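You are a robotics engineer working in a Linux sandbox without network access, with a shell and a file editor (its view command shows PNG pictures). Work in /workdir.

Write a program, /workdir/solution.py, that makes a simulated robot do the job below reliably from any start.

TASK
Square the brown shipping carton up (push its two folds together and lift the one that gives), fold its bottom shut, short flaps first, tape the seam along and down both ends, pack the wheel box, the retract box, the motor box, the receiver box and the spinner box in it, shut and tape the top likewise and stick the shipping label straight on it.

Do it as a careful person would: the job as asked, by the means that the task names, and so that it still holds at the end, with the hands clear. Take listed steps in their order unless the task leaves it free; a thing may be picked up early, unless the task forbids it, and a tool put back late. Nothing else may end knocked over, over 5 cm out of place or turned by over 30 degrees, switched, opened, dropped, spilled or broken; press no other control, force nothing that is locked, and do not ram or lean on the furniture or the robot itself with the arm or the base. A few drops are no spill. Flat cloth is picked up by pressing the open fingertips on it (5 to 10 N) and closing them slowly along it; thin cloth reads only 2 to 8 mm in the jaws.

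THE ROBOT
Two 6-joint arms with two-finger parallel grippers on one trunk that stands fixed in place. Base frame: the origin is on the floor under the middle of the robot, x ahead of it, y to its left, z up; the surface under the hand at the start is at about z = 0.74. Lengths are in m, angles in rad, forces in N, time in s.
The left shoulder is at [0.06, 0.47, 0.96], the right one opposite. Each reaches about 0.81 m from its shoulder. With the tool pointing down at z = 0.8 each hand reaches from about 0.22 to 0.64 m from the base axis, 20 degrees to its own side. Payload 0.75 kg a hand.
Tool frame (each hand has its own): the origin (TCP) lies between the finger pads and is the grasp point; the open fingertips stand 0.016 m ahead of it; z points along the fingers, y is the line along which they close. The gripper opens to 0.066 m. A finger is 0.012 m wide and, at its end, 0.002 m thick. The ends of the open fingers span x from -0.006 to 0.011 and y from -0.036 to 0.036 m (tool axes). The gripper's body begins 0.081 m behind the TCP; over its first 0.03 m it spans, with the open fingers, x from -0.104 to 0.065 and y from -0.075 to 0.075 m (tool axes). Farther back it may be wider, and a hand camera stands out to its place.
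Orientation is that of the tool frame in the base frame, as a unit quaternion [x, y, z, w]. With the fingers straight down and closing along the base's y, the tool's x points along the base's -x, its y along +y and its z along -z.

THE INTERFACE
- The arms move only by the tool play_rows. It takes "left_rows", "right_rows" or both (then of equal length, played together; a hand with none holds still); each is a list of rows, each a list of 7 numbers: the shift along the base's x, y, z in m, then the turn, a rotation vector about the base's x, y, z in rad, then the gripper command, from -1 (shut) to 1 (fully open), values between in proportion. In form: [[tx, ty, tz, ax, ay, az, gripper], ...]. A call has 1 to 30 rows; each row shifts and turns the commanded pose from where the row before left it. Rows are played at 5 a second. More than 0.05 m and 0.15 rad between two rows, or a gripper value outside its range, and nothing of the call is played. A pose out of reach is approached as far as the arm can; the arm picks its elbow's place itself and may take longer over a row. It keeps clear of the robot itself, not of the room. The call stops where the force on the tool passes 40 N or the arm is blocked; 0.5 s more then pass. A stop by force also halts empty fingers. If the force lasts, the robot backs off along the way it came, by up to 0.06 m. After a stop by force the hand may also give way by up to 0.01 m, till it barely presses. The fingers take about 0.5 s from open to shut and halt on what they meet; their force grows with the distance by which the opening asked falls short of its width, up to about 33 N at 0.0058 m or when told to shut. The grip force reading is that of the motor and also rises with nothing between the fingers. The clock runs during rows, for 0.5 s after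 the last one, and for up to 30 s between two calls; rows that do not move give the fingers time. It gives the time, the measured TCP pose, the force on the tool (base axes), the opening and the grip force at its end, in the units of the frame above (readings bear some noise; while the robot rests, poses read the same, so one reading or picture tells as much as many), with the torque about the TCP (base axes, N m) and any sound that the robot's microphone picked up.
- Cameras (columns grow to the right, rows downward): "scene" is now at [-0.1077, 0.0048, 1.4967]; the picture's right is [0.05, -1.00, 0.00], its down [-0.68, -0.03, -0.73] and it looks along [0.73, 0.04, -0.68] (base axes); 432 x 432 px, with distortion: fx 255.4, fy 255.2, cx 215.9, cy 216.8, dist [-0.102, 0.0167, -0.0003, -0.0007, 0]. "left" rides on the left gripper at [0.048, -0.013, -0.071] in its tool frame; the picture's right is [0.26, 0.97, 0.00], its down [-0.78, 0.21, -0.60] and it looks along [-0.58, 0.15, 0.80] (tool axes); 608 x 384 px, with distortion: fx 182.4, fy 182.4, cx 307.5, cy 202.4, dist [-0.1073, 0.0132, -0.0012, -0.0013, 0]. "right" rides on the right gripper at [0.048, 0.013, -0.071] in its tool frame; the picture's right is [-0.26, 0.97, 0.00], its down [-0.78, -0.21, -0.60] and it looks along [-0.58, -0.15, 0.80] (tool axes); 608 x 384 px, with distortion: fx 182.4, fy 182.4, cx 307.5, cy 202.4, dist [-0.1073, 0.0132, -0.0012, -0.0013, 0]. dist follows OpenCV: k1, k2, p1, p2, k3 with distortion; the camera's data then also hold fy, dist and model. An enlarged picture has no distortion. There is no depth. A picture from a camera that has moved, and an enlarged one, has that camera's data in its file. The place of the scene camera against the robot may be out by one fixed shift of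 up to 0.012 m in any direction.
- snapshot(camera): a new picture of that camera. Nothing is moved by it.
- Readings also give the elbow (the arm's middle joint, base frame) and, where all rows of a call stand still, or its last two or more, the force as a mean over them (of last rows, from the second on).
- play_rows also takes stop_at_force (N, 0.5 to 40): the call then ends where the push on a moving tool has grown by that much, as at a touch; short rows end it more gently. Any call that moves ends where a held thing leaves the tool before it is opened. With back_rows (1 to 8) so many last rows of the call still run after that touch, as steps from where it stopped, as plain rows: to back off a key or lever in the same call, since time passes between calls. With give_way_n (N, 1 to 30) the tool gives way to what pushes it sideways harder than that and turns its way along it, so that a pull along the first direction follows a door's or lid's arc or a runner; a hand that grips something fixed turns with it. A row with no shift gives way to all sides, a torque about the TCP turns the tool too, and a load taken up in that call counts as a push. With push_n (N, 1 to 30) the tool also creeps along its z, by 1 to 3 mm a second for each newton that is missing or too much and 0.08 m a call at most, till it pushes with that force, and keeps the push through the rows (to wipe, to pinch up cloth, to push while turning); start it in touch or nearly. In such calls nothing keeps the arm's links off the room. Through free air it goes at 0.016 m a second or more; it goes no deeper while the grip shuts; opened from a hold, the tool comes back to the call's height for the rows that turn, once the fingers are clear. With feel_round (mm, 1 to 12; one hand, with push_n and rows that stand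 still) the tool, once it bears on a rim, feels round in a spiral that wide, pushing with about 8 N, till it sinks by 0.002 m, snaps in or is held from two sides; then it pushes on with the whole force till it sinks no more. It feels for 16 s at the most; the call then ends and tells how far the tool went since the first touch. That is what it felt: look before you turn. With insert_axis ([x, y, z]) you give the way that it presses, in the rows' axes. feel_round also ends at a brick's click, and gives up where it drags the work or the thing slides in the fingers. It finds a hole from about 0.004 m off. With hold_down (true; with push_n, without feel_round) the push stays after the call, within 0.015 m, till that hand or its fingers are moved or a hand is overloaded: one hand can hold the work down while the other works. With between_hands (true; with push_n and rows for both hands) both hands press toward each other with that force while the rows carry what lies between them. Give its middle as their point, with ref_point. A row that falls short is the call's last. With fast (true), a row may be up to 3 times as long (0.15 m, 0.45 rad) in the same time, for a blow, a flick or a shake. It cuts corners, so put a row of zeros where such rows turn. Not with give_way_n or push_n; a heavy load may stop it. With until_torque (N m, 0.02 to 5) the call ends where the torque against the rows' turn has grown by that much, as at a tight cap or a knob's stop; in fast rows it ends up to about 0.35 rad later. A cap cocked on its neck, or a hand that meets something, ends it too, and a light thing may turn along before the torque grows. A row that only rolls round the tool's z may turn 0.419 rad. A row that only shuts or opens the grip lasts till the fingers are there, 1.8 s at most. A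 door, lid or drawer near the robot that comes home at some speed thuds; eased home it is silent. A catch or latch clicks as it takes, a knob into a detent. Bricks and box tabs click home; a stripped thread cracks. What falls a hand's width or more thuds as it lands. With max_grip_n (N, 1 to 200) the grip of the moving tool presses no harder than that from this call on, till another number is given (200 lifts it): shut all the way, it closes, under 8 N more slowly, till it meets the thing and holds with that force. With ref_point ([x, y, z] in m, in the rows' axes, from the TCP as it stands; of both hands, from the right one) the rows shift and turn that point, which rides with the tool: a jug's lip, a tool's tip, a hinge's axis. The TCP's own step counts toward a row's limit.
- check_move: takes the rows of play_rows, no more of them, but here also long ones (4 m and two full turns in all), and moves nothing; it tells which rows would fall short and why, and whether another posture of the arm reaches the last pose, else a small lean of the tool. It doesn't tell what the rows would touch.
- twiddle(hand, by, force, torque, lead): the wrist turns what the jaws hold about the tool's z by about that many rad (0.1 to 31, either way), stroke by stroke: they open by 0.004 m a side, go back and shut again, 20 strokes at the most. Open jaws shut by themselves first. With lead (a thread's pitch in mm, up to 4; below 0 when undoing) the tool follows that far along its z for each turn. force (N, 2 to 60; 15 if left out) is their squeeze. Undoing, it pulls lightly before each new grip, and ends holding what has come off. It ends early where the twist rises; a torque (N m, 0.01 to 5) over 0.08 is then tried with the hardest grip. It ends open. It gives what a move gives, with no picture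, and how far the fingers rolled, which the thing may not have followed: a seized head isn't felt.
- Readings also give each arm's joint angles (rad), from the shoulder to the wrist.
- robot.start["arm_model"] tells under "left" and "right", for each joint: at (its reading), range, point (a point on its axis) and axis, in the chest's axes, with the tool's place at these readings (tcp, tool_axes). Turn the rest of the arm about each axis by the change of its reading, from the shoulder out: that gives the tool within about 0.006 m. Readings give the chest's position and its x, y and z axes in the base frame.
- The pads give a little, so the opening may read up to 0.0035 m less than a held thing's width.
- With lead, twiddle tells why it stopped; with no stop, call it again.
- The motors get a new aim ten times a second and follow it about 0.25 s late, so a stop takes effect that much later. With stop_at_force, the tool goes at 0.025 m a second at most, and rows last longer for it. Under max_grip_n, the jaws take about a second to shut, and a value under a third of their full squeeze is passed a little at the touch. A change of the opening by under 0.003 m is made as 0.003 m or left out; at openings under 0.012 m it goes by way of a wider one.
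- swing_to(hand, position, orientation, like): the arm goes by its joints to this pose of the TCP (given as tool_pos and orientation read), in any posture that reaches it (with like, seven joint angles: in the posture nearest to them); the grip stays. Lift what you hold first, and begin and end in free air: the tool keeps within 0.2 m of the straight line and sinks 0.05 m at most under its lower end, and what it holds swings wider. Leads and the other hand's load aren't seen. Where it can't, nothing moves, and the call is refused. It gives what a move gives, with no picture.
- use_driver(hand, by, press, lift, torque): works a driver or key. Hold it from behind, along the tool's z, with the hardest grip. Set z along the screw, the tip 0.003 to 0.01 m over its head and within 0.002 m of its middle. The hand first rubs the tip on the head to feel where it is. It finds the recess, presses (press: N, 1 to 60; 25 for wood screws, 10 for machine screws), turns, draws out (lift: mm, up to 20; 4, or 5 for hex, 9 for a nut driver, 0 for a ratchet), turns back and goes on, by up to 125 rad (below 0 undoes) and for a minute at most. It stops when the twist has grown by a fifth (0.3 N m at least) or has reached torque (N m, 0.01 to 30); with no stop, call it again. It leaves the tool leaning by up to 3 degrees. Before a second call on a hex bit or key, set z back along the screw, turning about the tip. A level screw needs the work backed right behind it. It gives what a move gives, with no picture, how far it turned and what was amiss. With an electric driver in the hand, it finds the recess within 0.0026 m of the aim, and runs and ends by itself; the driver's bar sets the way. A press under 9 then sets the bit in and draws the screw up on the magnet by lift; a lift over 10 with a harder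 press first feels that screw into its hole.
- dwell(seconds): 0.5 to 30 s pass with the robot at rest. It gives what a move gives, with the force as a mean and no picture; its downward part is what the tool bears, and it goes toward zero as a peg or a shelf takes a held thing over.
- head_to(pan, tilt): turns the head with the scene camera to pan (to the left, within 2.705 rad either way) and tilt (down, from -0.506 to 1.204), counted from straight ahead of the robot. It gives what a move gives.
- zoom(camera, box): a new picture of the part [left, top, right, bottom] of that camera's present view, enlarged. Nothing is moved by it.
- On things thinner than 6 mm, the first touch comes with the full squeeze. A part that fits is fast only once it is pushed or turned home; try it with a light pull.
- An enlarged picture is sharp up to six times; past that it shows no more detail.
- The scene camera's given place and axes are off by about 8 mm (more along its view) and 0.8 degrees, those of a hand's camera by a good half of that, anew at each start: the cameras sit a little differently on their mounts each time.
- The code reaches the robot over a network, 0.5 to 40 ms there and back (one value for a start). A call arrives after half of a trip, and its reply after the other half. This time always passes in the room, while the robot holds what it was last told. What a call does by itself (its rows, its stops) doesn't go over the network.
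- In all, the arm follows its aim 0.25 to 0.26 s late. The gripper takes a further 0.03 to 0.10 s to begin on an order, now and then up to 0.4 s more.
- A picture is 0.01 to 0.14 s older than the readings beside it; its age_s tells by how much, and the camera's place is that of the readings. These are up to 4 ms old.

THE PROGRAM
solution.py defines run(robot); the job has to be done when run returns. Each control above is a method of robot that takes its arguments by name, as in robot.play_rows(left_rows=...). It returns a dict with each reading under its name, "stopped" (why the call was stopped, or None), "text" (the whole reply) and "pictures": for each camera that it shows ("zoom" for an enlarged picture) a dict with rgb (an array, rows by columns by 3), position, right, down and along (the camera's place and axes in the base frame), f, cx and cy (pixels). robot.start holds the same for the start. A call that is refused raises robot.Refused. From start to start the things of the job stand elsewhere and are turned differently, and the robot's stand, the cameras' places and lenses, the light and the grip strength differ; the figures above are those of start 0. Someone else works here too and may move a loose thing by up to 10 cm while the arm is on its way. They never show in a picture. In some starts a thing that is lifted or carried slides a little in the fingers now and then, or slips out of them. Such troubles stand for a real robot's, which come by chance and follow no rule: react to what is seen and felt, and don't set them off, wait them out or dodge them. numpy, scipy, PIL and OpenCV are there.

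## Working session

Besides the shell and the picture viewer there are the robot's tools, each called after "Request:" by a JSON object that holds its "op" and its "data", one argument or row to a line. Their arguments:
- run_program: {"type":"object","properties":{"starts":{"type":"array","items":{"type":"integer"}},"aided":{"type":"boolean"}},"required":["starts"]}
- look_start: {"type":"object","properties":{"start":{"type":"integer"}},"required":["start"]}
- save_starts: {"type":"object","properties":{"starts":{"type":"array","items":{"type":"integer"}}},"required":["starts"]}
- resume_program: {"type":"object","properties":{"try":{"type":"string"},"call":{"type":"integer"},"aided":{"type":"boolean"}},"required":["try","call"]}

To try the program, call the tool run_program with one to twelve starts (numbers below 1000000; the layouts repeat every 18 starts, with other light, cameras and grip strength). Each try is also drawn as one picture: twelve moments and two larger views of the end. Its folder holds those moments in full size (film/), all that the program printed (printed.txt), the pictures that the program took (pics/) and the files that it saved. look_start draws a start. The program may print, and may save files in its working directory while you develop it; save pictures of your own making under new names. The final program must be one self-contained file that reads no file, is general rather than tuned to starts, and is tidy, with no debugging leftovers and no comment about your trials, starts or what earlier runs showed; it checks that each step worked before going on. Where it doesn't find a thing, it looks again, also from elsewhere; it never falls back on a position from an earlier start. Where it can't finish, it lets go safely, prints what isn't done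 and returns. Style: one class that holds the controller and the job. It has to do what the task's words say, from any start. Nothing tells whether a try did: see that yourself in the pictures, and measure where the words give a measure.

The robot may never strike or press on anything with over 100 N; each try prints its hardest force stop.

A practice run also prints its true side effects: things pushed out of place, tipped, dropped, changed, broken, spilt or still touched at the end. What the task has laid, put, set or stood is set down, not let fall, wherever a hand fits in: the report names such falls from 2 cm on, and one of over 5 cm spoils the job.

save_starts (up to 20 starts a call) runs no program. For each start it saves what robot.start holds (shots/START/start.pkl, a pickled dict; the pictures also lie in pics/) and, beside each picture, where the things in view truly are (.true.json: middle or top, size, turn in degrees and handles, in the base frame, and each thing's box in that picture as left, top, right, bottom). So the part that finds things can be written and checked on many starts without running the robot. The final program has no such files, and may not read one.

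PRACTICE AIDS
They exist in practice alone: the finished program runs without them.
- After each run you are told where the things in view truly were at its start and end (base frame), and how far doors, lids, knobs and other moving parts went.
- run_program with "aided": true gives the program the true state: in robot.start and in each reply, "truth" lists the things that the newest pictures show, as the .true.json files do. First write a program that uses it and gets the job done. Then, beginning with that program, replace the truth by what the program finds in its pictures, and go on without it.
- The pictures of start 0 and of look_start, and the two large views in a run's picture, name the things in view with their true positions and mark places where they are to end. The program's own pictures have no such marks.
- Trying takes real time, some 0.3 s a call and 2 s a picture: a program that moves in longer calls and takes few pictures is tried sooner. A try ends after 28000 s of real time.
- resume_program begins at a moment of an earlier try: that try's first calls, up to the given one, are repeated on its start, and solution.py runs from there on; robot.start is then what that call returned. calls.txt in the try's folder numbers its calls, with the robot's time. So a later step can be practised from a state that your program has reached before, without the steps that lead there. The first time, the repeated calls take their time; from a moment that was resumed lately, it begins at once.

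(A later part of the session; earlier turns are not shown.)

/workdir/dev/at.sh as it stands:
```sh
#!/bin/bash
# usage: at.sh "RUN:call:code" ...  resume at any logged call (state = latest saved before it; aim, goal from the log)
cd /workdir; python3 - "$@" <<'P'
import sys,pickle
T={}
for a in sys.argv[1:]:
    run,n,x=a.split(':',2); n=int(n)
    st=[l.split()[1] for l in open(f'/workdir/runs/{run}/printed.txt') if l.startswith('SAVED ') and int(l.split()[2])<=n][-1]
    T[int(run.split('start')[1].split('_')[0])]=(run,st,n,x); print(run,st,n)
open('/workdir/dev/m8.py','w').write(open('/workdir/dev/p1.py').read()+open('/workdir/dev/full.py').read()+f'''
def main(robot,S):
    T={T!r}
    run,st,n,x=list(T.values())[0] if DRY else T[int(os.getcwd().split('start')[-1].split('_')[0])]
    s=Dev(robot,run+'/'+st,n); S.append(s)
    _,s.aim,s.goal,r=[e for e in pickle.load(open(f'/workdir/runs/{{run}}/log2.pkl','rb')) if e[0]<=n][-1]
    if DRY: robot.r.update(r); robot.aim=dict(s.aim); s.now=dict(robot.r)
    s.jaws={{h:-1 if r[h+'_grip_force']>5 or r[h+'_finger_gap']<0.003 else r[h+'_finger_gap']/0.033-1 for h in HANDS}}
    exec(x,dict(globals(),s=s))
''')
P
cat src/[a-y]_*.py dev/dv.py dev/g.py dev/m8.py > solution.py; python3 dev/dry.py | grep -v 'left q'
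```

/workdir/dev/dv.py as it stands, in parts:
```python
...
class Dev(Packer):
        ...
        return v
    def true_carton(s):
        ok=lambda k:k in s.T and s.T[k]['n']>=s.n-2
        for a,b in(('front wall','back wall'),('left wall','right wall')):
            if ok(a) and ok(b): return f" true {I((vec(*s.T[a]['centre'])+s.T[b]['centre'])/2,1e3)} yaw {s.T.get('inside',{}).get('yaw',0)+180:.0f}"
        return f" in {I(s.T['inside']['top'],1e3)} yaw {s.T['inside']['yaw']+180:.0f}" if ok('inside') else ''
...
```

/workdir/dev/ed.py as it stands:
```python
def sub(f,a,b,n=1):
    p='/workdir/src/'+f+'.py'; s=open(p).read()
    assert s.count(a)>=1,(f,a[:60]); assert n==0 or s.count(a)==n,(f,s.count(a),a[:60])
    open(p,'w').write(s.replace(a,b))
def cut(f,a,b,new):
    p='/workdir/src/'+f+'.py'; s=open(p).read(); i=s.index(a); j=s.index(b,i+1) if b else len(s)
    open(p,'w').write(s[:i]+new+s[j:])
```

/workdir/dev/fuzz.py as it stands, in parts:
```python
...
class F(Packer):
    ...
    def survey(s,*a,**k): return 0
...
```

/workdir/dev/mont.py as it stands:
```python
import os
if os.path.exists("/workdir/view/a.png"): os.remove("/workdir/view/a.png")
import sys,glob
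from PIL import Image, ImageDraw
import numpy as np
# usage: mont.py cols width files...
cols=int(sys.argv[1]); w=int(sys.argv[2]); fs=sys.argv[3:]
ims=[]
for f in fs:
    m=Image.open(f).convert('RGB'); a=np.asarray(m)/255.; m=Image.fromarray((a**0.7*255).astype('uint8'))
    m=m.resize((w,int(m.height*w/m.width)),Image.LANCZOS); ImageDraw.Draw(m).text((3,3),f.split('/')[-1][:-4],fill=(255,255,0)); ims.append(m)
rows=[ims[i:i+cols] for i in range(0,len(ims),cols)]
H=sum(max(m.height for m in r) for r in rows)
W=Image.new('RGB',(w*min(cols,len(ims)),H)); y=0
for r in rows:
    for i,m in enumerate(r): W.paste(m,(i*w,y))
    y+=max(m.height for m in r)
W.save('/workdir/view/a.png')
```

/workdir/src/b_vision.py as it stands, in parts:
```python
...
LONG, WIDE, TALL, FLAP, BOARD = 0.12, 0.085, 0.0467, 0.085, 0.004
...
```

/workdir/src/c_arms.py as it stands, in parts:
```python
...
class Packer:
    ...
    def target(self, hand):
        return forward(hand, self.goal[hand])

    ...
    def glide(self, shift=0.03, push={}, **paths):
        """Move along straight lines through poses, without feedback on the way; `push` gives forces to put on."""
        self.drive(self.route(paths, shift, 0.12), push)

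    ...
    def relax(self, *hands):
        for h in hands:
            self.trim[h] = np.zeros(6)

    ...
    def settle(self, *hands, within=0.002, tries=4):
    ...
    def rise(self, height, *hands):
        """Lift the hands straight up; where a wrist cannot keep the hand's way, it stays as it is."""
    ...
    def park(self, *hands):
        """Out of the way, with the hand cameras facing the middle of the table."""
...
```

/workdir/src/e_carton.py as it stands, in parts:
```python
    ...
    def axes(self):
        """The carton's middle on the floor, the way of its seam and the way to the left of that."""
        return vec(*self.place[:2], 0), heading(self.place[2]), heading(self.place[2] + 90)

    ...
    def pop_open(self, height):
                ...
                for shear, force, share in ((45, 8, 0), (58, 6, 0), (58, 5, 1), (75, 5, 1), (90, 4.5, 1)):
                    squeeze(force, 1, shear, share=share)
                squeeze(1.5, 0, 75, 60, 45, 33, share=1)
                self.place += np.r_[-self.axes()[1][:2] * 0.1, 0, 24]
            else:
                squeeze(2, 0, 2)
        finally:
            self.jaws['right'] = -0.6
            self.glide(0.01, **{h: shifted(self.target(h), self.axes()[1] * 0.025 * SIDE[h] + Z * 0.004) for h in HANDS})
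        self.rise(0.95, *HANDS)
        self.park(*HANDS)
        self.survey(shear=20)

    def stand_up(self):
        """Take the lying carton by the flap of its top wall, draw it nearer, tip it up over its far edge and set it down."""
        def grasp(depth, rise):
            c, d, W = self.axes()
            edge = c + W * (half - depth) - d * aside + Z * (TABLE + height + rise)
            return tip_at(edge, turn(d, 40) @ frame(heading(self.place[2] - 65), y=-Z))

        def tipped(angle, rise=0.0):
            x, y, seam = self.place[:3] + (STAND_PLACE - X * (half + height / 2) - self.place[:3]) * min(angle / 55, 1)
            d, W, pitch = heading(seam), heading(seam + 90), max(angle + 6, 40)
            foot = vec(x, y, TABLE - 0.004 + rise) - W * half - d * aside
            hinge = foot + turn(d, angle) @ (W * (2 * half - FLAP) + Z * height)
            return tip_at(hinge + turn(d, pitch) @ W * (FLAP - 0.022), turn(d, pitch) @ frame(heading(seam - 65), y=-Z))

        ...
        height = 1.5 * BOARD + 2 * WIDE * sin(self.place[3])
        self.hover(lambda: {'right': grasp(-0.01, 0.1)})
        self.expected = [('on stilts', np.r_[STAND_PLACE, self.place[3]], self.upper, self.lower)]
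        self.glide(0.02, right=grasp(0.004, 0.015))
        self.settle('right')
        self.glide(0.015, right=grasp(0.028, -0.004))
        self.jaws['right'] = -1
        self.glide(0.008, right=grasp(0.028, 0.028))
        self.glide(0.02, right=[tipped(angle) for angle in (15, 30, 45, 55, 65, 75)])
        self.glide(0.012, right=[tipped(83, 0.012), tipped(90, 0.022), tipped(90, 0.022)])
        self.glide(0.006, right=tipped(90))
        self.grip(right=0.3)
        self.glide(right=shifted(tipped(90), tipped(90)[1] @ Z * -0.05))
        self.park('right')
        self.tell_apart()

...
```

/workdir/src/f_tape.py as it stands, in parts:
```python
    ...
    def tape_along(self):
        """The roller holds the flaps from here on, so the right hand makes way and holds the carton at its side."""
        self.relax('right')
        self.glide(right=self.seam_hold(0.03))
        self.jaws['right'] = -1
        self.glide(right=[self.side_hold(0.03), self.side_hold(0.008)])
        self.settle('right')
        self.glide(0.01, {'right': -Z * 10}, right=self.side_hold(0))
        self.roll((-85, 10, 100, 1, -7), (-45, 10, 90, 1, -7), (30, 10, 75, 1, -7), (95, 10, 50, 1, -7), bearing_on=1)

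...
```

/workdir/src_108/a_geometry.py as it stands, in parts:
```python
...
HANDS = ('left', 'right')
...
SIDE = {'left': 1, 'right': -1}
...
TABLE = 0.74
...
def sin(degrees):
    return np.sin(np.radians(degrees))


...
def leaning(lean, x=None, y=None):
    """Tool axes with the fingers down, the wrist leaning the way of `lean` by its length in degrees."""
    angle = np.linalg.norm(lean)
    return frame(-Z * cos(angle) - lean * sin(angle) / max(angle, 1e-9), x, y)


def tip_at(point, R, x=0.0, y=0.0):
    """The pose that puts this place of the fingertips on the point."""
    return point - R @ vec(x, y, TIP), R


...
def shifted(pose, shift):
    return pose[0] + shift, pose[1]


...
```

Request:
{"op": "resume_program", "data": {
  "try": "117_start79",
  "call": 85,
  "aided": true
}}

```text
start 79: the program ran to its end; ended at 98 s after 3 calls; force stops 0; side effects: spares carton back bottom is still touched; picture: runs/122_start79/film.png
truly, at the start (base frame, m): wheel box middle [0.61, -0.226, 0.755], turned 37.0 degrees; brown shipping carton inside top [0.412, 0.118, 0.828], turned -99.0 degrees; retract box middle [0.491, -0.27, 0.756], turned -21.0 degrees; motor box middle [0.35, -0.372, 0.76], turned -75.0 degrees; receiver box middle [0.386, -0.247, 0.752], turned -58.0 degrees; spinner box middle [0.459, -0.361, 0.761], turned -88.0 degrees; shipping label middle [0.536, 0.469, 0.815], turned -88.0 degrees; brown shipping carton back bottom flap middle [0.337, -0.043, 0.752], turned to 0.0 degrees (shut 90.0, open 0.0); brown shipping carton back wall middle [0.43, -0.057, 0.752], turned to 178.0 degrees (shut 90.0, open 0.0); brown shipping carton back top flap middle [0.523, -0.071, 0.752], turned to 0.0 degrees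 (shut 90.0, open 0.0); brown shipping carton left bottom flap middle [0.372, 0.159, 0.749], turned to 0.0 degrees (shut 90.0, open 0.0); brown shipping carton front bottom flap middle [0.363, 0.125, 0.742], turned to 0.0 degrees (shut 90.0, open 0.0); brown shipping carton left wall middle [0.461, 0.146, 0.749], turned to 2.0 degrees (shut 90.0, open 0.0); red tape gun middle [0.425, 0.32, 0.769], turned 0.0 degrees; brown shipping carton front top flap middle [0.548, 0.097, 0.742], turned to 0.0 degrees (shut 90.0, open 0.0); brown shipping carton left top flap middle [0.55, 0.132, 0.749], turned to 0.0 degrees (shut 90.0, open 0.0)
truly, at the end (base frame, m): brown shipping carton middle [0.363, 0.108, 0.866], turned -91.0 degrees; wheel box middle [0.61, -0.226, 0.755], turned 37.0 degrees; brown shipping carton inside top [0.427, 0.107, 0.94], turned -91.0 degrees; retract box middle [0.493, -0.271, 0.756], turned -21.0 degrees; motor box middle [0.35, -0.372, 0.76], turned -75.0 degrees; receiver box middle [0.386, -0.247, 0.752], turned -58.0 degrees; spinner box middle [0.459, -0.361, 0.761], turned -88.0 degrees; shipping label middle [0.536, 0.469, 0.815], turned -88.0 degrees; brown shipping carton back bottom flap middle [0.344, -0.061, 0.96], turned to -14.5 degrees (shut 90.0, open 0.0); brown shipping carton right bottom flap middle [0.328, -0.096, 0.951], turned to 0.0 degrees (shut 90.0, open 0.0); brown shipping carton front bottom flap middle [0.328, 0.109, 0.953], turned to 0.2 degrees (shut 90.0, open 0.0); brown shipping carton back wall middle [0.369, -0.062, 0.87], turned to 178.0 degrees (shut 90.0, open 0.0); brown shipping carton right wall middle [0.362, -0.097, 0.867], turned to 2.0 degrees (shut 90.0, open 0.0); brown shipping carton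 left bottom flap middle [0.337, 0.144, 0.952], turned to 0.0 degrees (shut 90.0, open 0.0); brown shipping carton left wall middle [0.37, 0.143, 0.869], turned to 2.0 degrees (shut 90.0, open 0.0); brown shipping carton back top flap middle [0.405, -0.062, 0.783], turned to -1.3 degrees (shut 90.0, open 0.0)
truly, parts that move: brown shipping carton back bottom flap turns from 90 (shut) to 0 (open) degrees: 0 at the start, -20.2 to 0 on the way, -14.5 at the end; brown shipping carton back wall turns from 90 (shut) to 0 (open) degrees: 178 at the start, 152.3 to 178 on the way, 178 at the end; brown shipping carton back top flap turns from 90 (shut) to 0 (open) degrees: 0 at the start, -2.9 to 0 on the way, -1.3 at the end; brown shipping carton left bottom flap turns from 90 (shut) to 0 (open) degrees: 0 at the start, 0 to 0 on the way, 0 at the end; brown shipping carton front bottom flap turns from 90 (shut) to 0 (open) degrees: 0 at the start, 0 to 0.2 on the way, 0.2 at the end; brown shipping carton left wall turns from 90 (shut) to 0 (open) degrees: 2 at the start, 2 to 27.7 on the way, 2 at the end; brown shipping carton front top flap turns from 90 (shut) to 0 (open) degrees: 0 at the start, 0 to 0 on the way, 0 at the end; brown shipping carton left top flap turns from 90 (shut) to 0 (open) degrees: 0 at the start, 0 to 0 on the way, 0 at the end
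```

```bash
cd /workdir && grep -a "^   :" runs/121_start74/printed.txt runs/122_start79/printed.txt | cut -c1-120; python dev/mont.py 3 430 runs/121_start74/[a-e].png runs/122_start79/[ab].png
```

```text
runs/121_start74/printed.txt:   : kw=146 lw=34 rw=34 true 456,-103,794 yaw 89
runs/121_start74/printed.txt:   : kw=141 lw=39 rw=39 true 452,-111,812 yaw 89
runs/121_start74/printed.txt:   : kw=137 lw=43 rw=43 true 452,-126,841 yaw 88
runs/122_start79/printed.txt:   : kw=178 true 366,23,868 yaw 89
```

View /workdir/view/a.png

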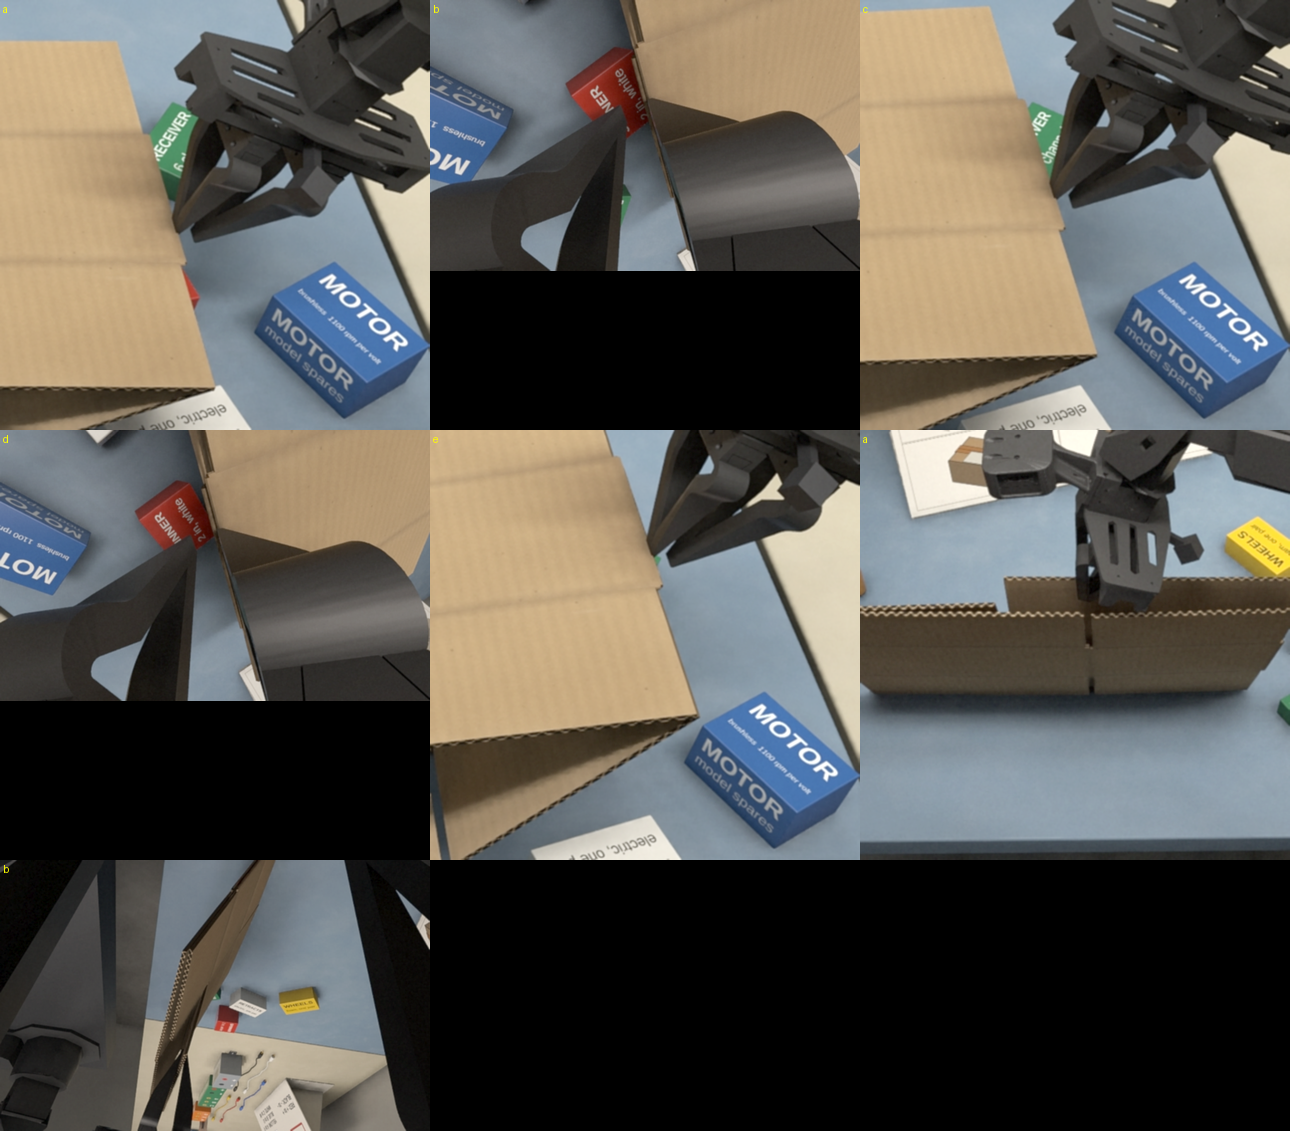

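```bash
cd /workdir && for f in runs/1{08,17}_start*/printed.txt; do grep -a -B1 "SAVED ..stand" $f | head -1 | awk '{printf "%s ", $5}'; done; echo
cat > /tmp/e.py <<'EOF'
exec(open('dev/ed.py').read())
sub('e_carton','''            self.glide(0.01, **{h: shifted(self.target(h), self.axes()[1] * 0.025 * SIDE[h] + Z * 0.004) for h in HANDS})
        self.rise(0.95, *HANDS)
        self.park(*HANDS)
        self.survey(shear=20)
''','''            self.glide(0.01, **{h: shifted(self.target(h), self.axes()[1] * 0.025 * SIDE[h] + Z * 0.004) for h in HANDS})
        self.leave_folds()

    def leave_folds(self):
        """The right fingertip may stick in its crease, so the left one waits just over the carton to strip it off."""
        c, d, W = self.axes()
        over = c - d * 0.06 + W * 0.02 + Z * (TABLE + 0.02 + 2 * WIDE * sin(self.place[3] + 6))
        guard = tip_at(over, leaning(d * 40 + W * 12, x=W))
        self.rise(over[2] + 0.06, 'left')
        self.glide(left=[shifted(guard, Z * 0.04), guard])
        self.rise(1.0, 'right')
        self.rise(0.95, 'left')
        self.park(*HANDS)
        self.survey(shear=20)
''')
sub('e_carton','''        """Take the lying carton by the flap of its top wall, draw it nearer, tip it up over its far edge and set it down."""
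''','''        """Take the lying carton by the flap of its top wall, draw it nearer and tip it up over its far edge.

        That presses it flat, so it hangs free for a moment and springs open before it is set down.
        """
''')
sub('e_carton','''        self.glide(0.02, right=[tipped(angle) for angle in (15, 30, 45, 55, 65, 75)])
        self.glide(0.012, right=[tipped(83, 0.012), tipped(90, 0.022), tipped(90, 0.022)])
        self.glide(0.006, right=tipped(90))
''','''        self.relax('right')
        self.glide(0.02, right=[tipped(angle, max(0, angle - 30) * 0.0006) for angle in (15, 30, 45, 55, 65, 75, 83, 90)])
        self.glide(0.006, right=tipped(90, 0.025))
        self.settle('right', within=0.004, tries=2)
        self.glide(0.006, right=tipped(90, -0.002))
''')
EOF
python /tmp/e.py; bash dev/at.sh "117_start74:70:s.place+=np.r_[-s.axes()[1][:2]*0.1,0,24]; s.jaws['left']=-1; s.tracing='wall'; s.leave_folds()" "117_start79:77:s.tracing='wall'; s.stand_up()"
```

```text
372,18,90,34 368,20,89,26 357,13,90,31 358,11,90,31 364,18,89,29 357,14,90,29 351,20,89,30 344,13,90,31 367,15,90,40 378,18,89,28 342,16,90,28 352,18,90,26 366,21,90,34 373,15,88,34 335,14,90,29 363,18,90,26 371,16,89,26 359,16,89,30 279,12,90,5 340,13,92,32 368,20,90,35 367,10,89,37 380,18,89,31 
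117_start74 02slide 70
117_start79 03pop 77
dry ok 13
```

Request:
{"op": "resume_program", "data": {
  "try": "117_start74",
  "call": 70,
  "aided": true
}}

```text
start 74: the program ran to its end; ended at 86 s after 13 calls; force stops 0; side effects: none; picture: runs/123_start74/film.png
truly, at the start (base frame, m): wheel box middle [0.671, -0.089, 0.755], turned -4.0 degrees; brown shipping carton inside top [0.445, 0.059, 0.828], turned -97.0 degrees; retract box middle [0.334, -0.293, 0.756], turned 108.0 degrees; motor box middle [0.41, -0.412, 0.76], turned -150.0 degrees; receiver box middle [0.575, -0.354, 0.752], turned -37.0 degrees; spinner box middle [0.447, -0.291, 0.761], turned -167.0 degrees; shipping label middle [0.592, 0.473, 0.815], turned -93.0 degrees; brown shipping carton left bottom flap middle [0.404, 0.099, 0.749], turned to 0.0 degrees (shut 90.0, open 0.0); brown shipping carton front bottom flap middle [0.396, 0.065, 0.742], turned to 0.0 degrees (shut 90.0, open 0.0); brown shipping carton left wall middle [0.493, 0.089, 0.749], turned to 2.0 degrees (shut 90.0, open 0.0); brown shipping carton back bottom flap middle [0.376, -0.104, 0.752], turned to 0.0 degrees (shut 90.0, open 0.0); brown shipping carton back wall middle [0.469, -0.115, 0.752], turned to 178.0 degrees (shut 90.0, open 0.0); brown shipping carton back top flap middle [0.562, -0.126, 0.752], turned to 0.0 degrees (shut 90.0, open 0.0); brown shipping carton left top flap middle [0.582, 0.078, 0.749], turned to 0.0 degrees (shut 90.0, open 0.0); brown shipping carton front top flap middle [0.582, 0.043, 0.742], turned to 0.0 degrees (shut 90.0, open 0.0); red tape gun middle [0.482, 0.319, 0.769], turned 2.0 degrees
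truly, at the end (base frame, m): brown shipping carton middle [0.458, -0.024, 0.742], turned -90.0 degrees; wheel box middle [0.671, -0.089, 0.755], turned -4.0 degrees; brown shipping carton inside top [0.413, -0.024, 0.828], turned -90.0 degrees; retract box middle [0.334, -0.293, 0.756], turned 108.0 degrees; motor box middle [0.41, -0.412, 0.76], turned -150.0 degrees; receiver box middle [0.575, -0.354, 0.752], turned -37.0 degrees; spinner box middle [0.447, -0.292, 0.761], turned -167.0 degrees; shipping label middle [0.592, 0.473, 0.815], turned -93.0 degrees; brown shipping carton back bottom flap middle [0.363, -0.183, 0.804], turned to 0.3 degrees (shut 90.0, open 0.0); brown shipping carton right bottom flap middle [0.367, -0.224, 0.771], turned to -0.5 degrees (shut 90.0, open 0.0); brown shipping carton back wall middle [0.457, -0.183, 0.804], turned to 159.9 degrees (shut 90.0, open 0.0); red tape gun middle [0.482, 0.319, 0.769], turned 2.0 degrees; brown shipping carton right wall middle [0.457, -0.224, 0.771], turned to 20.1 degrees (shut 90.0, open 0.0); brown shipping carton back top flap middle [0.551, -0.184, 0.804], turned to 0.5 degrees (shut 90.0, open 0.0); brown shipping carton right top flap middle [0.547, -0.225, 0.771], turned to -0.7 degrees (shut 90.0, open 0.0); label feeder middle [0.618, 0.471, 0.777], turned -93.0 degrees
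truly, parts that move: brown shipping carton left bottom flap turns from 90 (shut) to 0 (open) degrees: 0 at the start, 0 to 0.1 on the way, 0.1 at the end; brown shipping carton front bottom flap turns from 90 (shut) to 0 (open) degrees: 0 at the start, 0 to 0.4 on the way, 0.4 at the end; brown shipping carton left wall turns from 90 (shut) to 0 (open) degrees: 2 at the start, 2 to 33.7 on the way, 20.1 at the end; brown shipping carton back bottom flap turns from 90 (shut) to 0 (open) degrees: 0 at the start, 0 to 0.3 on the way, 0.3 at the end; brown shipping carton back wall turns from 90 (shut) to 0 (open) degrees: 178 at the start, 146.3 to 178 on the way, 159.9 at the end; brown shipping carton back top flap turns from 90 (shut) to 0 (open) degrees: 0 at the start, 0 to 0.5 on the way, 0.5 at the end; brown shipping carton left top flap turns from 90 (shut) to 0 (open) degrees: 0 at the start, 0 to 0 on the way, 0 at the end; brown shipping carton front top flap turns from 90 (shut) to 0 (open) degrees: 0 at the start, 0 to 0 on the way, 0 at the end
```

Request:
{"op": "resume_program", "data": {
  "try": "117_start79",
  "call": 77,
  "aided": true
}}

```text
start 79: the program ran to its end; ended at 114 s after 35 calls; force stops 0; side effects: none; picture: runs/124_start79/film.png
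truly, at the start (base frame, m): wheel box middle [0.61, -0.226, 0.755], turned 37.0 degrees; brown shipping carton inside top [0.412, 0.118, 0.828], turned -99.0 degrees; retract box middle [0.491, -0.27, 0.756], turned -21.0 degrees; motor box middle [0.35, -0.372, 0.76], turned -75.0 degrees; receiver box middle [0.386, -0.247, 0.752], turned -58.0 degrees; spinner box middle [0.459, -0.361, 0.761], turned -88.0 degrees; shipping label middle [0.536, 0.469, 0.815], turned -88.0 degrees; brown shipping carton back bottom flap middle [0.337, -0.043, 0.752], turned to 0.0 degrees (shut 90.0, open 0.0); brown shipping carton back wall middle [0.43, -0.057, 0.752], turned to 178.0 degrees (shut 90.0, open 0.0); brown shipping carton back top flap middle [0.523, -0.071, 0.752], turned to 0.0 degrees (shut 90.0, open 0.0); brown shipping carton left bottom flap middle [0.372, 0.159, 0.749], turned to 0.0 degrees (shut 90.0, open 0.0); brown shipping carton front bottom flap middle [0.363, 0.125, 0.742], turned to 0.0 degrees (shut 90.0, open 0.0); brown shipping carton left wall middle [0.461, 0.146, 0.749], turned to 2.0 degrees (shut 90.0, open 0.0); red tape gun middle [0.425, 0.32, 0.769], turned 0.0 degrees; brown shipping carton front top flap middle [0.548, 0.097, 0.742], turned to 0.0 degrees (shut 90.0, open 0.0); brown shipping carton left top flap middle [0.55, 0.132, 0.749], turned to 0.0 degrees (shut 90.0, open 0.0)
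truly, at the end (base frame, m): brown shipping carton middle [0.32, 0.083, 0.876], turned -90.0 degrees; wheel box middle [0.61, -0.226, 0.755], turned 37.0 degrees; brown shipping carton inside top [0.406, 0.084, 0.921], turned -90.0 degrees; retract box middle [0.493, -0.271, 0.756], turned -21.0 degrees; motor box middle [0.35, -0.372, 0.76], turned -75.0 degrees; receiver box middle [0.386, -0.247, 0.752], turned -58.0 degrees; spinner box middle [0.459, -0.361, 0.761], turned -88.0 degrees; shipping label middle [0.536, 0.469, 0.815], turned -88.0 degrees; brown shipping carton left bottom flap middle [0.371, 0.134, 0.966], turned to 0.0 degrees (shut 90.0, open 0.0); brown shipping carton right bottom flap middle [0.368, -0.108, 0.966], turned to 0.0 degrees (shut 90.0, open 0.0); brown shipping carton front bottom flap middle [0.32, 0.083, 0.97], turned to 0.1 degrees (shut 90.0, open 0.0); brown shipping carton left wall middle [0.371, 0.134, 0.876], turned to 34.3 degrees (shut 90.0, open 0.0); red tape gun middle [0.425, 0.32, 0.769], turned 0.0 degrees; brown shipping carton right wall middle [0.368, -0.108, 0.876], turned to 34.3 degrees (shut 90.0, open 0.0); brown shipping carton back bottom flap middle [0.423, -0.057, 0.97], turned to -4.8 degrees (shut 90.0, open 0.0); brown shipping carton left top flap middle [0.371, 0.134, 0.787], turned to -0.1 degrees (shut 90.0, open 0.0)
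truly, parts that move: brown shipping carton back bottom flap turns from 90 (shut) to 0 (open) degrees: 0 at the start, -19.5 to 0 on the way, -4.8 at the end; brown shipping carton back wall turns from 90 (shut) to 0 (open) degrees: 178 at the start, 145.2 to 178 on the way, 145.7 at the end; brown shipping carton back top flap turns from 90 (shut) to 0 (open) degrees: 0 at the start, -3 to 0 on the way, -0.7 at the end; brown shipping carton left bottom flap turns from 90 (shut) to 0 (open) degrees: 0 at the start, 0 to 0 on the way, 0 at the end; brown shipping carton front bottom flap turns from 90 (shut) to 0 (open) degrees: 0 at the start, 0 to 0.1 on the way, 0.1 at the end; brown shipping carton left wall turns from 90 (shut) to 0 (open) degrees: 2 at the start, 2 to 34.8 on the way, 34.3 at the end; brown shipping carton front top flap turns from 90 (shut) to 0 (open) degrees: 0 at the start, 0 to 0 on the way, 0 at the end; brown shipping carton left top flap turns from 90 (shut) to 0 (open) degrees: 0 at the start, -0.1 to 0 on the way, -0.1 at the end
```

```bash
cd /workdir && grep -a -v "^ *$" runs/123_start74/printed.txt | cut -c1-150; grep -a -v "^ *$" runs/124_start79/printed.txt | cut -c1-120 | tail -22
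```

```text
[46]  | l p 440,146,906 e -3,1,-4 r 0,1,0 g 0
   : kw=146 lw=34 rw=34 true 456,-103,794 yaw 89
[48]  | l p 409,-133,858 e -3,-0,-4 r 0,-0,0 g 0
   : kw=147 lw=33 rw=33 true 456,-104,794 yaw 89
[50]  | r p 429,-306,1000 e -0,0,-0 r 0,0,-0 g 13
   : kw=160 lw=20 rw=20 true 458,-104,773 yaw 90
[52]  | l p 401,-118,926 e -2,1,-16 r 1,1,0 g 0
   : kw=160 lw=20 rw=20 true 458,-104,773 yaw 90
[54]  | l p 330,379,1066 e 0,-1,6 r -0,2,0 g 66 | r p 331,-380,1065 e 1,-0,5 r 1,2,0 g 66
   : kw=160 lw=20 rw=20 true 458,-104,773 yaw 90
   [58] f1 see3 q0.94 458,-105,89,20 u 0,0,0,-0: in 413,-24,828 yaw 90
[87]  | r p 353,-134,828 e -3,0,-2 r 0,0,0 T 18,22,4,1,61,23 g 66
   : kw=152 lw=28 rw=28 true 471,-96,783 yaw 96
[89]  | r p 356,-132,862 e -0,2,1 r -1,-1,1 T 18,22,4,1,61,23 g 4
   : kw=173 lw=7 rw=7 true 463,-92,794 yaw 95
[91]  | r p 416,-3,1030 e -9,1,-6 r -1,-0,1 g 2
   : kw=145 lw=35 rw=35 true 362,8,897 yaw 91
[93]  | r p 427,-3,1028 e 1,1,-8 r -1,2,-0 g 2
   : kw=145 lw=35 rw=35 true 368,9,898 yaw 90
[95]  | r p 427,-4,1014 e 2,1,-11 r -1,2,-0 g 2
   : kw=145 lw=35 rw=35 true 368,9,885 yaw 90
[97]  | r p 427,-4,1027 e 2,1,2 r 0,-1,0 T 7,-53,50,-16,-45,-16 g 2
   : kw=145 lw=35 rw=35 true 373,11,896 yaw 91
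[99]  | r p 426,-4,1005 e 1,0,8 r 1,-1,-0 T 7,-53,50,-16,-45,-16 g 2
   : kw=146 lw=34 rw=34 true 370,14,877 yaw 90
[101]  | r p 426,-4,1004 e 0,0,6 r 1,-1,0 T 7,-53,50,-16,-45,-16 g 42
   : kw=146 lw=34 rw=34 true 370,13,876 yaw 90
[103]  | r p 428,-25,1052 e -2,0,7 r 1,-0,0 T 7,-53,50,-16,-45,-16 g 42
   : kw=146 lw=34 rw=34 true 370,13,876 yaw 90
[105]  | r p 329,-379,1066 e -1,1,6 r 0,1,-0 g 66
   : kw=146 lw=34 rw=34 true 370,13,876 yaw 90
   [112] f4 see3 q0.90 372,13,90,34 u -6,-1,0,-1: kbf=-5 fbf=0 lw=34 true 370,13,876 yaw 90
SAVED 04stand 112 t 114
```

```bash
cd /workdir && cat src/h_label.py; grep -a -v "^ *$" runs/117_start72/printed.txt | tail -16 | cut -c1-140
```

```text
    # The label

    def fit_label(self, view, guesses, spread):
        return self.locate([(CUBE[None] * LABEL, ['label'])], [whitened(view)], lambda x: flat_pose(*x), guesses, spread, dark=-1)

    def label_on_feeder(self, camera):
        """The label's pose on its feeder, x away from the robot; None if it is not seen there."""
        for x, y in self.patches(self.look(camera), 'label', LABEL_LEVEL, 0.045)[:6]:
            if np.linalg.norm(vec(x, y) - shoulder('left')[:2]) < 0.7:
                guesses = [vec(x, y, yaw, LABEL_LEVEL) for yaw in (-30, 0, 30)]
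                view = self.look(camera, vec(x, y, LABEL_LEVEL), 0.22)
                place, quality = self.fit_label(view, guesses, vec(0.015, 0.015, 12, 0.0001))
                if quality > 0.65:
                    return flat_pose(*place[:2], wrap(place[2], 180), place[3])
        return None

    def find_label(self):
        if lay := self.label_on_feeder('scene') or self.label_on_feeder('left'):
            return lay
        raise RuntimeError('the label is not found')

    def take_label(self):
        """Pinch the end of the label that stands out from the feeder and draw it off, the wrist clear of the trunk."""
        def hand(back, rise=0.0):
            p, R = compose(lay, LABEL_GRASP)
            return tip_at(p + R @ Z * TIP - R @ Z * back + Z * rise, turn(R @ X, np.interp(p[0], [0.42, 0.48], [23, 12])) @ R)

        if not self.near(*TAPE_PLACE, 0.045):
            self.bring_to_tape_place()
        lay = self.find_label()
        self.jaws['left'] = -0.2
        for _ in range(4):
            self.travel(left=hand(0.035, 0.12))
            last, lay = lay, self.find_label()
            if np.linalg.norm(lay[0] - last[0]) < 0.02:
                break
        self.glide(left=hand(0.035))
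        self.settle('left')
        self.glide(0.01, left=hand(0))
        self.settle('left')
        self.grip(5, left=-1)
        self.label = 'held'
        away = -lay[1] @ X * np.clip(lay[0][0] - 0.415, 0.035, 0.1)
        self.glide(0.01, left=[shifted(hand(0), away * share + Z * rise) for share, rise in ((1, 0.005), (1.1, 0.04), (1.1, 0.09))])
        self.rise(1.0, 'left')

    def label_pose(self, grasp, arc, slope, rise=0.0, back=0.0):
        """The left hand's pose for the label, taut and `arc` degrees up from its far edge's place on the left flap."""
        c, d, W = self.axes()
        free = LABEL[0] - 0.015
        spot = c + d * (LABEL[0] / 2 - free * cos(arc) - back) + W * 0.043 + Z * (self.top() + free * sin(arc) + rise)
        return compose((spot, turn(Z, self.place[2]) @ turn(Y, slope)), shifted(grasp, X * (free - LABEL[0] / 2)))

    def feel_label(self):
        """The hand's pose on the label, as the scene camera sees it."""
        def pose_of(x):
            pinch = placed(LABEL_GRASP, Z * TIP)
            return compose(invert(LABEL_GRASP), (pinch + vec(*x[:2], 0) - turn(Z, x[2]) @ pinch, turn(Z, x[2])))

        def draw(x):
            return [project(view, placed(compose(hand, pose_of(x)), label_solids(x[3])))]

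        hand = self.pose('left')
        view = whitened(self.look('scene', placed(hand, Z * 0.05), 0.22))
        likes, guess, spread = [likeness(view, 'label')], vec(0, 0, 0, 16), vec(0.003, 0.003, 4, 3)
        x, quality = fit(draw, overlay(draw, guess, spread, likes)[0], guess, spread, [view], likes, (10, 6, 3))
        if quality < 0.3 and self.label_on_feeder('scene'):
            self.label = 'on its feeder'
            raise RuntimeError('the label has stayed on its feeder')
        return invert(pose_of(x)) if quality > 0.3 else LABEL_GRASP

    def lay_label(self):
        """Lay the label on the carton, far edge first, and let go of it."""
        self.hover(lambda: {'left': self.label_pose(LABEL_GRASP, 33, 22, 0.03)})
        self.settle('left')
        grasp = self.feel_label()
        self.glide(0.006, left=self.label_pose(grasp, 33, 22, 0.015))
        self.settle('left', within=0.0015)
        self.glide(0.006, left=[self.label_pose(grasp, *stage) for stage in ((33, 22), (22, 32), (11, 42, 0, -0.002))])
        self.grip(left=-0.6)
        self.label = 'laid'
        self.glide(0.005, left=[self.label_pose(grasp, 11, 42, -0.004, back) for back in (0.02, 0.045)])
        self.rise(self.top() + 0.1, 'left')
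        self.park('left')

    def press_label(self):
        def tips(along, rise):
            c, d, W = self.axes()
            return tip_at(c + d * along + W * 0.043 + Z * (self.top() + rise), leaning(-d * 10, x=d), 0.003)

        self.survey()
        self.travel(left=tips(0.04, 0.05))
        for along in (0.042, 0, -0.042):
            self.glide(0.015, left=tips(along, 0.012))
            self.glide(0.008, {'left': -Z * 7}, left=[tips(along, 0)] * 3)
            self.glide(0.015, left=tips(along, 0.02))
        self.rise(self.top() + 0.1, 'left')
        self.park('left')
        self.survey()
        c, d, W = self.axes()
        guess = np.r_[(c + W * 0.043)[:2], self.place[2], self.top()]
        place, quality = self.fit_label(self.look('scene', self.middle(), 0.35), [guess], vec(0.01, 0.01, 6, 0.0001))
        if quality < 0.6 or abs(place[2] - self.place[2]) > 6:
            raise RuntimeError('the label does not lie flat and straight')

    def stick_label(self):
        if self.label == 'on its feeder':
            self.take_label()
        if self.label == 'held':
            self.lay_label()
        self.press_label()
   [985] f235 see3 q0.84 363,44,40,89 u 93,90,89,92: kbf=90 ktf=90 ftf=90 lbf=90 ltf=90 lw=92 in 364,44,748 yaw 40
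   [1000] f236 see3 q0.85 363,44,40,89 u 93,90,89,92: kbf=90 ktf=90 ftf=90 lbf=90 ltf=90 lw=92 in 364,44,748 yaw 40
Trouble: the label does not lie flat and straight.
   [1010] f249 see3 q0.88 363,44,40,89 u 94,87,87,93: kbf=90 ktf=90 ftf=90 lbf=90 ltf=90 lw=92 in 364,44,748 yaw 40
   [1013] f250 see3 q0.92 363,44,40,89 u 94,87,87,93: kbf=90 ktf=90 ftf=90 lbf=90 ltf=90 lw=92 in 364,44,748 yaw 40
   [1028] f251 see3 q0.91 363,44,40,89 u 94,87,87,93: kbf=90 ktf=90 ftf=90 lbf=90 ltf=90 lw=92 in 364,44,748 yaw 40
Trouble: the label does not lie flat and straight.
   [1038] f264 see3 q0.91 363,44,40,89 u 96,87,87,94: kbf=90 ktf=90 ftf=90 lbf=90 ltf=90 lw=92 in 364,44,748 yaw 40
   [1041] f265 see3 q0.88 363,44,40,89 u 96,87,87,94: kbf=90 ktf=90 ftf=90 lbf=90 ltf=90 lw=92 in 364,44,748 yaw 40
   [1056] f266 see3 q0.88 363,44,40,90 u 96,87,87,94: kbf=90 ktf=90 ftf=90 lbf=90 ltf=90 lw=92 in 364,44,748 yaw 40
Trouble: the label does not lie flat and straight.
   [1066] f279 see3 q0.91 363,44,40,89 u 96,87,88,95: kbf=90 ktf=90 ftf=90 lbf=90 ltf=90 lw=92 in 364,44,748 yaw 40
   [1069] f280 see3 q0.92 363,44,40,89 u 96,87,87,95: kbf=90 ktf=90 ftf=90 lbf=90 ltf=90 lw=92 in 364,44,748 yaw 40
   [1084] f281 see3 q0.86 363,44,40,89 u 96,87,88,95: kbf=90 ktf=90 ftf=90 lbf=90 ltf=90 lw=92 in 364,44,748 yaw 40
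Trouble: the label does not lie flat and straight.
GAVE UP
```

```bash
cd /workdir && R=runs/117_start72; python dev/mont.py 3 430 $R/fit237.jpg $R/fit282.jpg $(ls $R/pics/*zoom.png | sort -t/ -k4 -n | tail -1); sed -n '/def locate/,/^    def [a-z_]*(/p' src/d_sight.py; sed -n '/^def whitened/,/^$/p;/^COLOURS/,/^$/p;/^def likeness/,/^$/p' src/b_vision.py
```

```text
    def locate(self, layers, views, pose_of, guesses, spread, **unseen):
        """Fit a thing, given as layers of solids with their colours, from the best of some guesses.

        If it fits badly, it is tried again with less weight on other colours within its outline, which may be glare.
        """
        seen = [(v, solids, likeness(v, *colours, **unseen)) for v in views for solids, colours in layers]
        likes = [like for _, _, like in seen]

        def draw(x):
            pose = pose_of(x)
            return [project(v, placed(pose, solids)) for v, solids, _ in seen]

        def fitted(guesses, worst):
            lenient = [np.maximum(like, worst) for like in likes]
            rough = max((overlay(draw, guess, spread, lenient) for guess in guesses), key=lambda found: found[1])[0]
            return fit(draw, rough, rough, spread, [v for v, _, _ in seen], likes, (8, 5, 3))

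        found = fitted(guesses, -1)
        return found if found[1] > 0.75 else max(found, fitted(guesses, -0.25), key=lambda found: found[1])

    def patches(self, view, colour, z, radius):
COLOURS = {'warm': (31, 22, 0.2, 0.7, 0.2), 'carton': (31, 11, 0.3, 0.64, 0.08), 'tape': (34, 9, 0.62, 1.1, 0.12), 'gun': (3, 12, 0.27, 1.1, 0.12),
           'wheel': (48, 8, 0.55, 1.1, 0.2), 'retract': (40, 100, -1, 0.17, 0.27), 'motor': (219, 10, 0.48, 1.1, 0.08),
           'receiver': (140, 30, 0.27, 1.1, 0.08), 'spinner': (355, 23, 0.3, 1.1, 0.1), 'label': (40, 100, -1, 0.17, 0.45),
           'shaded white': (40, 100, -1, 0.3, 0.16)}
FINGERS = np.array([[[x, y * side, z] for xs, ys, z in (((-0.003, 0.009), (0.033, 0.035), 0.015),
                                                        ((-0.006, 0.0155), (0.033, 0.044), -0.013))
                     for x in xs for y in ys] for side in (-1, 1)])
CUBE = np.array([[i, j, k] for i in (-0.5, 0.5) for j in (-0.5, 0.5) for k in (-0.5, 0.5)])

def whitened(view):
    """The view with its white parts at a set brightness."""
    h, s, v = view['hsv']
    return tinted(view, 0.8 / max(0.3, np.percentile(v * (s < 0.17), 98)))

def likeness(view, *colours, dark=0, hiding=()):
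    """1 where the view has one of the colours, 0 or `dark` where other things or the dark robot may hide them, else -1."""
    h, s, v = view['hsv']
    like = np.where((s < 0.3) & (v < 0.26) | (v < 0.08), dark, -1).astype(np.float32)
    for colour in (*hiding, *colours):
        hue, spread, pale, rich, dim = COLOURS[colour]
        like[(np.abs(wrap(h - hue)) < spread) & (s > pale) & (s < rich) & (v > dim)] = colour in colours
    return like
```

View /workdir/view/a.png

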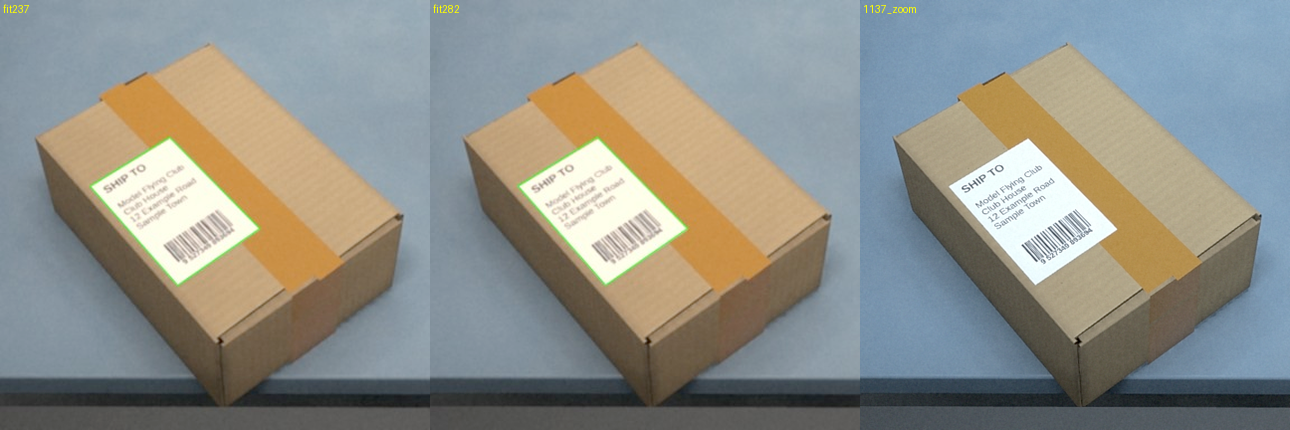

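```bash
cd /workdir && sed -n '/^def tinted/,/^$/p;/^def fit(/,/^def [a-z]*(/p' src/b_vision.py; sed -n '/def look/,/def locate/p' src/d_sight.py
```

```text
def tinted(view, gain):
    rgb = (view['rgb'] * gain).astype(np.float32)
    h, s, v = cv2.split(cv2.cvtColor(rgb, cv2.COLOR_RGB2HSV))
    return dict(view, rgb=rgb, hsv=(np.where(s < 0.075, 40, h), s, v))

def fit(draw, x, guess, spread, views, likes, reaches):
    """The parameters that lay the outlines on the edges, and the share of the outlines that then has an edge."""
    for reach in reaches:
        traces = [trace(*seen, reach) for seen in zip(views, likes, draw(x))]

        def errors(x):
            gaps = [((d[k, i] * (1 - t) + d[k, j] * t - edges) * normals).sum(1)
                    for d, ((k, i, j, t, normals, edges), _) in zip(draw(x), traces)]
            gaps = np.concatenate(gaps)
            return np.r_[gaps / (1 + (3 * gaps / reach) ** 2) ** 0.25, 2 * (x - guess) / spread]

        result = least_squares(errors, x, x_scale=spread, max_nfev=6)
        x = result.x
    near = np.abs(result.fun[:-len(x)]) < 1.3
    return x, near.sum() / max(20, sum(count for _, count in traces))


    def look(self, camera, middle=None, size=None):
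        """A view from a camera; with a middle and a size, an enlarged one of that space."""
        joints = self.joints(camera) - self.bias[camera] if camera in HANDS else None
        if middle is None:
            picture = self.call('snapshot', camera=camera)['pictures'][camera]
        else:
            lens = self.corrected(dict(self.lens[camera], joints=joints))
            whole = vec(*lens['rgb'].shape[1::-1]) - 1
            part = whole * np.clip(size * lens['f'][0] / np.linalg.norm(middle - lens['pose'][0]) / whole[1], 0.17, 1)
            corner = np.clip(project(lens, middle) - part / 2, 0, whole - part)
            picture = self.call('zoom', camera=camera, box=[round(v) for v in (*corner, *corner + part)])['pictures']['zoom']
        view = make_view(picture, self.gain[camera])
        view.update(camera=camera, joints=joints, mount=view['pose'])
        if camera in HANDS:
            view['mount'] = compose(invert(forward(camera, joints)), view['pose'])
        if middle is None:
            self.lens[camera] = view
        return self.corrected(view)

    def corrected(self, view):
        return dict(view, pose=eye(view, self.bias.get(view['camera']), self.slip[view['camera']]))

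    def solids(self, place, upper, rocked=0.0):
        rock = Z * TALL - turn(X, rocked) @ Z * TALL, turn(X, rocked)
        return placed(compose(carton_pose(self.stance, *place), rock), carton_solids(place[3], upper, self.lower))

    def middle(self):
        return carton_pose(self.stance, *self.place)[0]

    def match(self, views, shear=0.5, flaps=1):
        """Fit the carton to the views and tell how well it fits; the numbers say how unsure its angles are."""
        likes = [likeness(v, 'carton', 'tape') for v in views]
        if self.stance == 'lying':
            shear, flaps = shear if shear > 1 else 0.01, 0.01

        def draw(x):
            solids = self.solids(x[:4], x[4:8], x[8])
            return [project(v, solids) for v in views]

        guess = np.r_[self.place, self.upper, 0]
        spread = np.r_[0.04, 0.04, 12, shear, np.ones(4) * flaps, 2 if self.stance == 'upright' and len(views) > 1 else 0.01]
        rough = overlay(lambda x: draw(np.r_[x, guess[4:]]), self.place, spread[:4] * vec(1, 1, 1, shear > 1), likes)[0]
        x, quality = fit(draw, np.r_[rough, guess[4:]], guess, spread, views, likes, (10, 6, 3))
        return x[:4], x[4:8], quality

    def survey(self, cameras=CAMERAS, **unsure):
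        """Find the carton anew and tell how far it is from where it was thought to be."""
        for size in (0.55, 0.9):
            place, upper, quality = self.match([self.look(c, self.middle(), size) for c in cameras], **unsure)
            if quality > 0.55:
                change = np.linalg.norm((place - self.place) * vec(1, 1, 0.002, 0))
                self.place, self.upper = place, upper
                return change
        raise RuntimeError('the carton is not seen in the shape that it should have')

    def tell_apart(self, *uppers):
        """Find whether the carton is as it was, as expected or has its upper flaps at one of these sets of angles."""
        states = [(self.stance, self.place, upper.copy(), self.lower) for upper in (self.upper, *uppers)] + self.expected
        views, qualities = [self.look(c, vec(0.4, 0.02, 0.82), 0.65) for c in CAMERAS], []
        for self.stance, self.place, self.upper, self.lower in states:
            qualities.append(self.match(views, shear=10, flaps=8)[2])
        self.stance, self.place, self.upper, self.lower = states[np.argmax(qualities)]
        self.survey(shear=10, flaps=8)
        self.expected = []

    def locate(self, layers, views, pose_of, guesses, spread, **unseen):
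```

```bash
cd /workdir && sed -n '/^def make_view/,/^def [a-z]*(/p' src/b_vision.py; cat dev/bx.py | head -20
```

```text
def make_view(picture, gain):
    rgb, f = picture['rgb'], vec(picture['f'], picture.get('fy', picture['f']))
    centre = vec(picture['cx'], picture['cy'])
    if picture.get('dist') is not None:
        rgb = cv2.undistort(rgb, np.array([[f[0], 0, centre[0]], [0, f[1], centre[1]], Z]), np.array(picture['dist']))
    axes = np.column_stack([picture['right'], picture['down'], picture['along']])
    return tinted({'rgb': cv2.GaussianBlur(rgb.astype(np.float32) / 255, (0, 0), 0.7), 'f': f, 'centre': centre,
                   'pose': (np.array(picture['position']), axes)}, gain)


def tinted(view, gain):
"""offline test of hand-camera box fits on saved pictures"""
import glob,json,pickle,sys,os,re
from PIL import Image
exec(''.join(open(f).read() for f in sorted(glob.glob('/workdir/src/[a-y]_*.py'))))
class R: pass
def samples():
    out=[]
    for run in sorted(glob.glob('/workdir/runs/108_start*')+glob.glob('/workdir/runs/10[0-4]_start*')):
        if not os.path.exists(run+'/log2.pkl'): continue
        txt=open(run+'/printed.txt').read().splitlines(); log=pickle.load(open(run+'/log2.pkl','rb'))
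        saves=[(l.split()[1],int(l.split()[2])) for l in txt if l.startswith('SAVED')]
        st=[s for s in saves if 'flare' in s[0] or 'stow' in s[0]]
        if not st or 'flare' not in st[0][0]: continue
        pics={int(os.path.basename(f)[:-11]):f for f in glob.glob(run+'/pics/*_right.json')}
        for k,(nm,n0) in enumerate(st[:5]):
            name=list(BOXES)[k]; n1=st[k+1][1] if k+1<len(st) else n0+60
            d=pickle.load(open(f'{run}/{nm}.state','rb')); t=d['T'].get(name+' box')
            if not t: continue
            truths=[(n0,vec(*t['centre'][:2],t['yaw']))]
            for l in txt:
```

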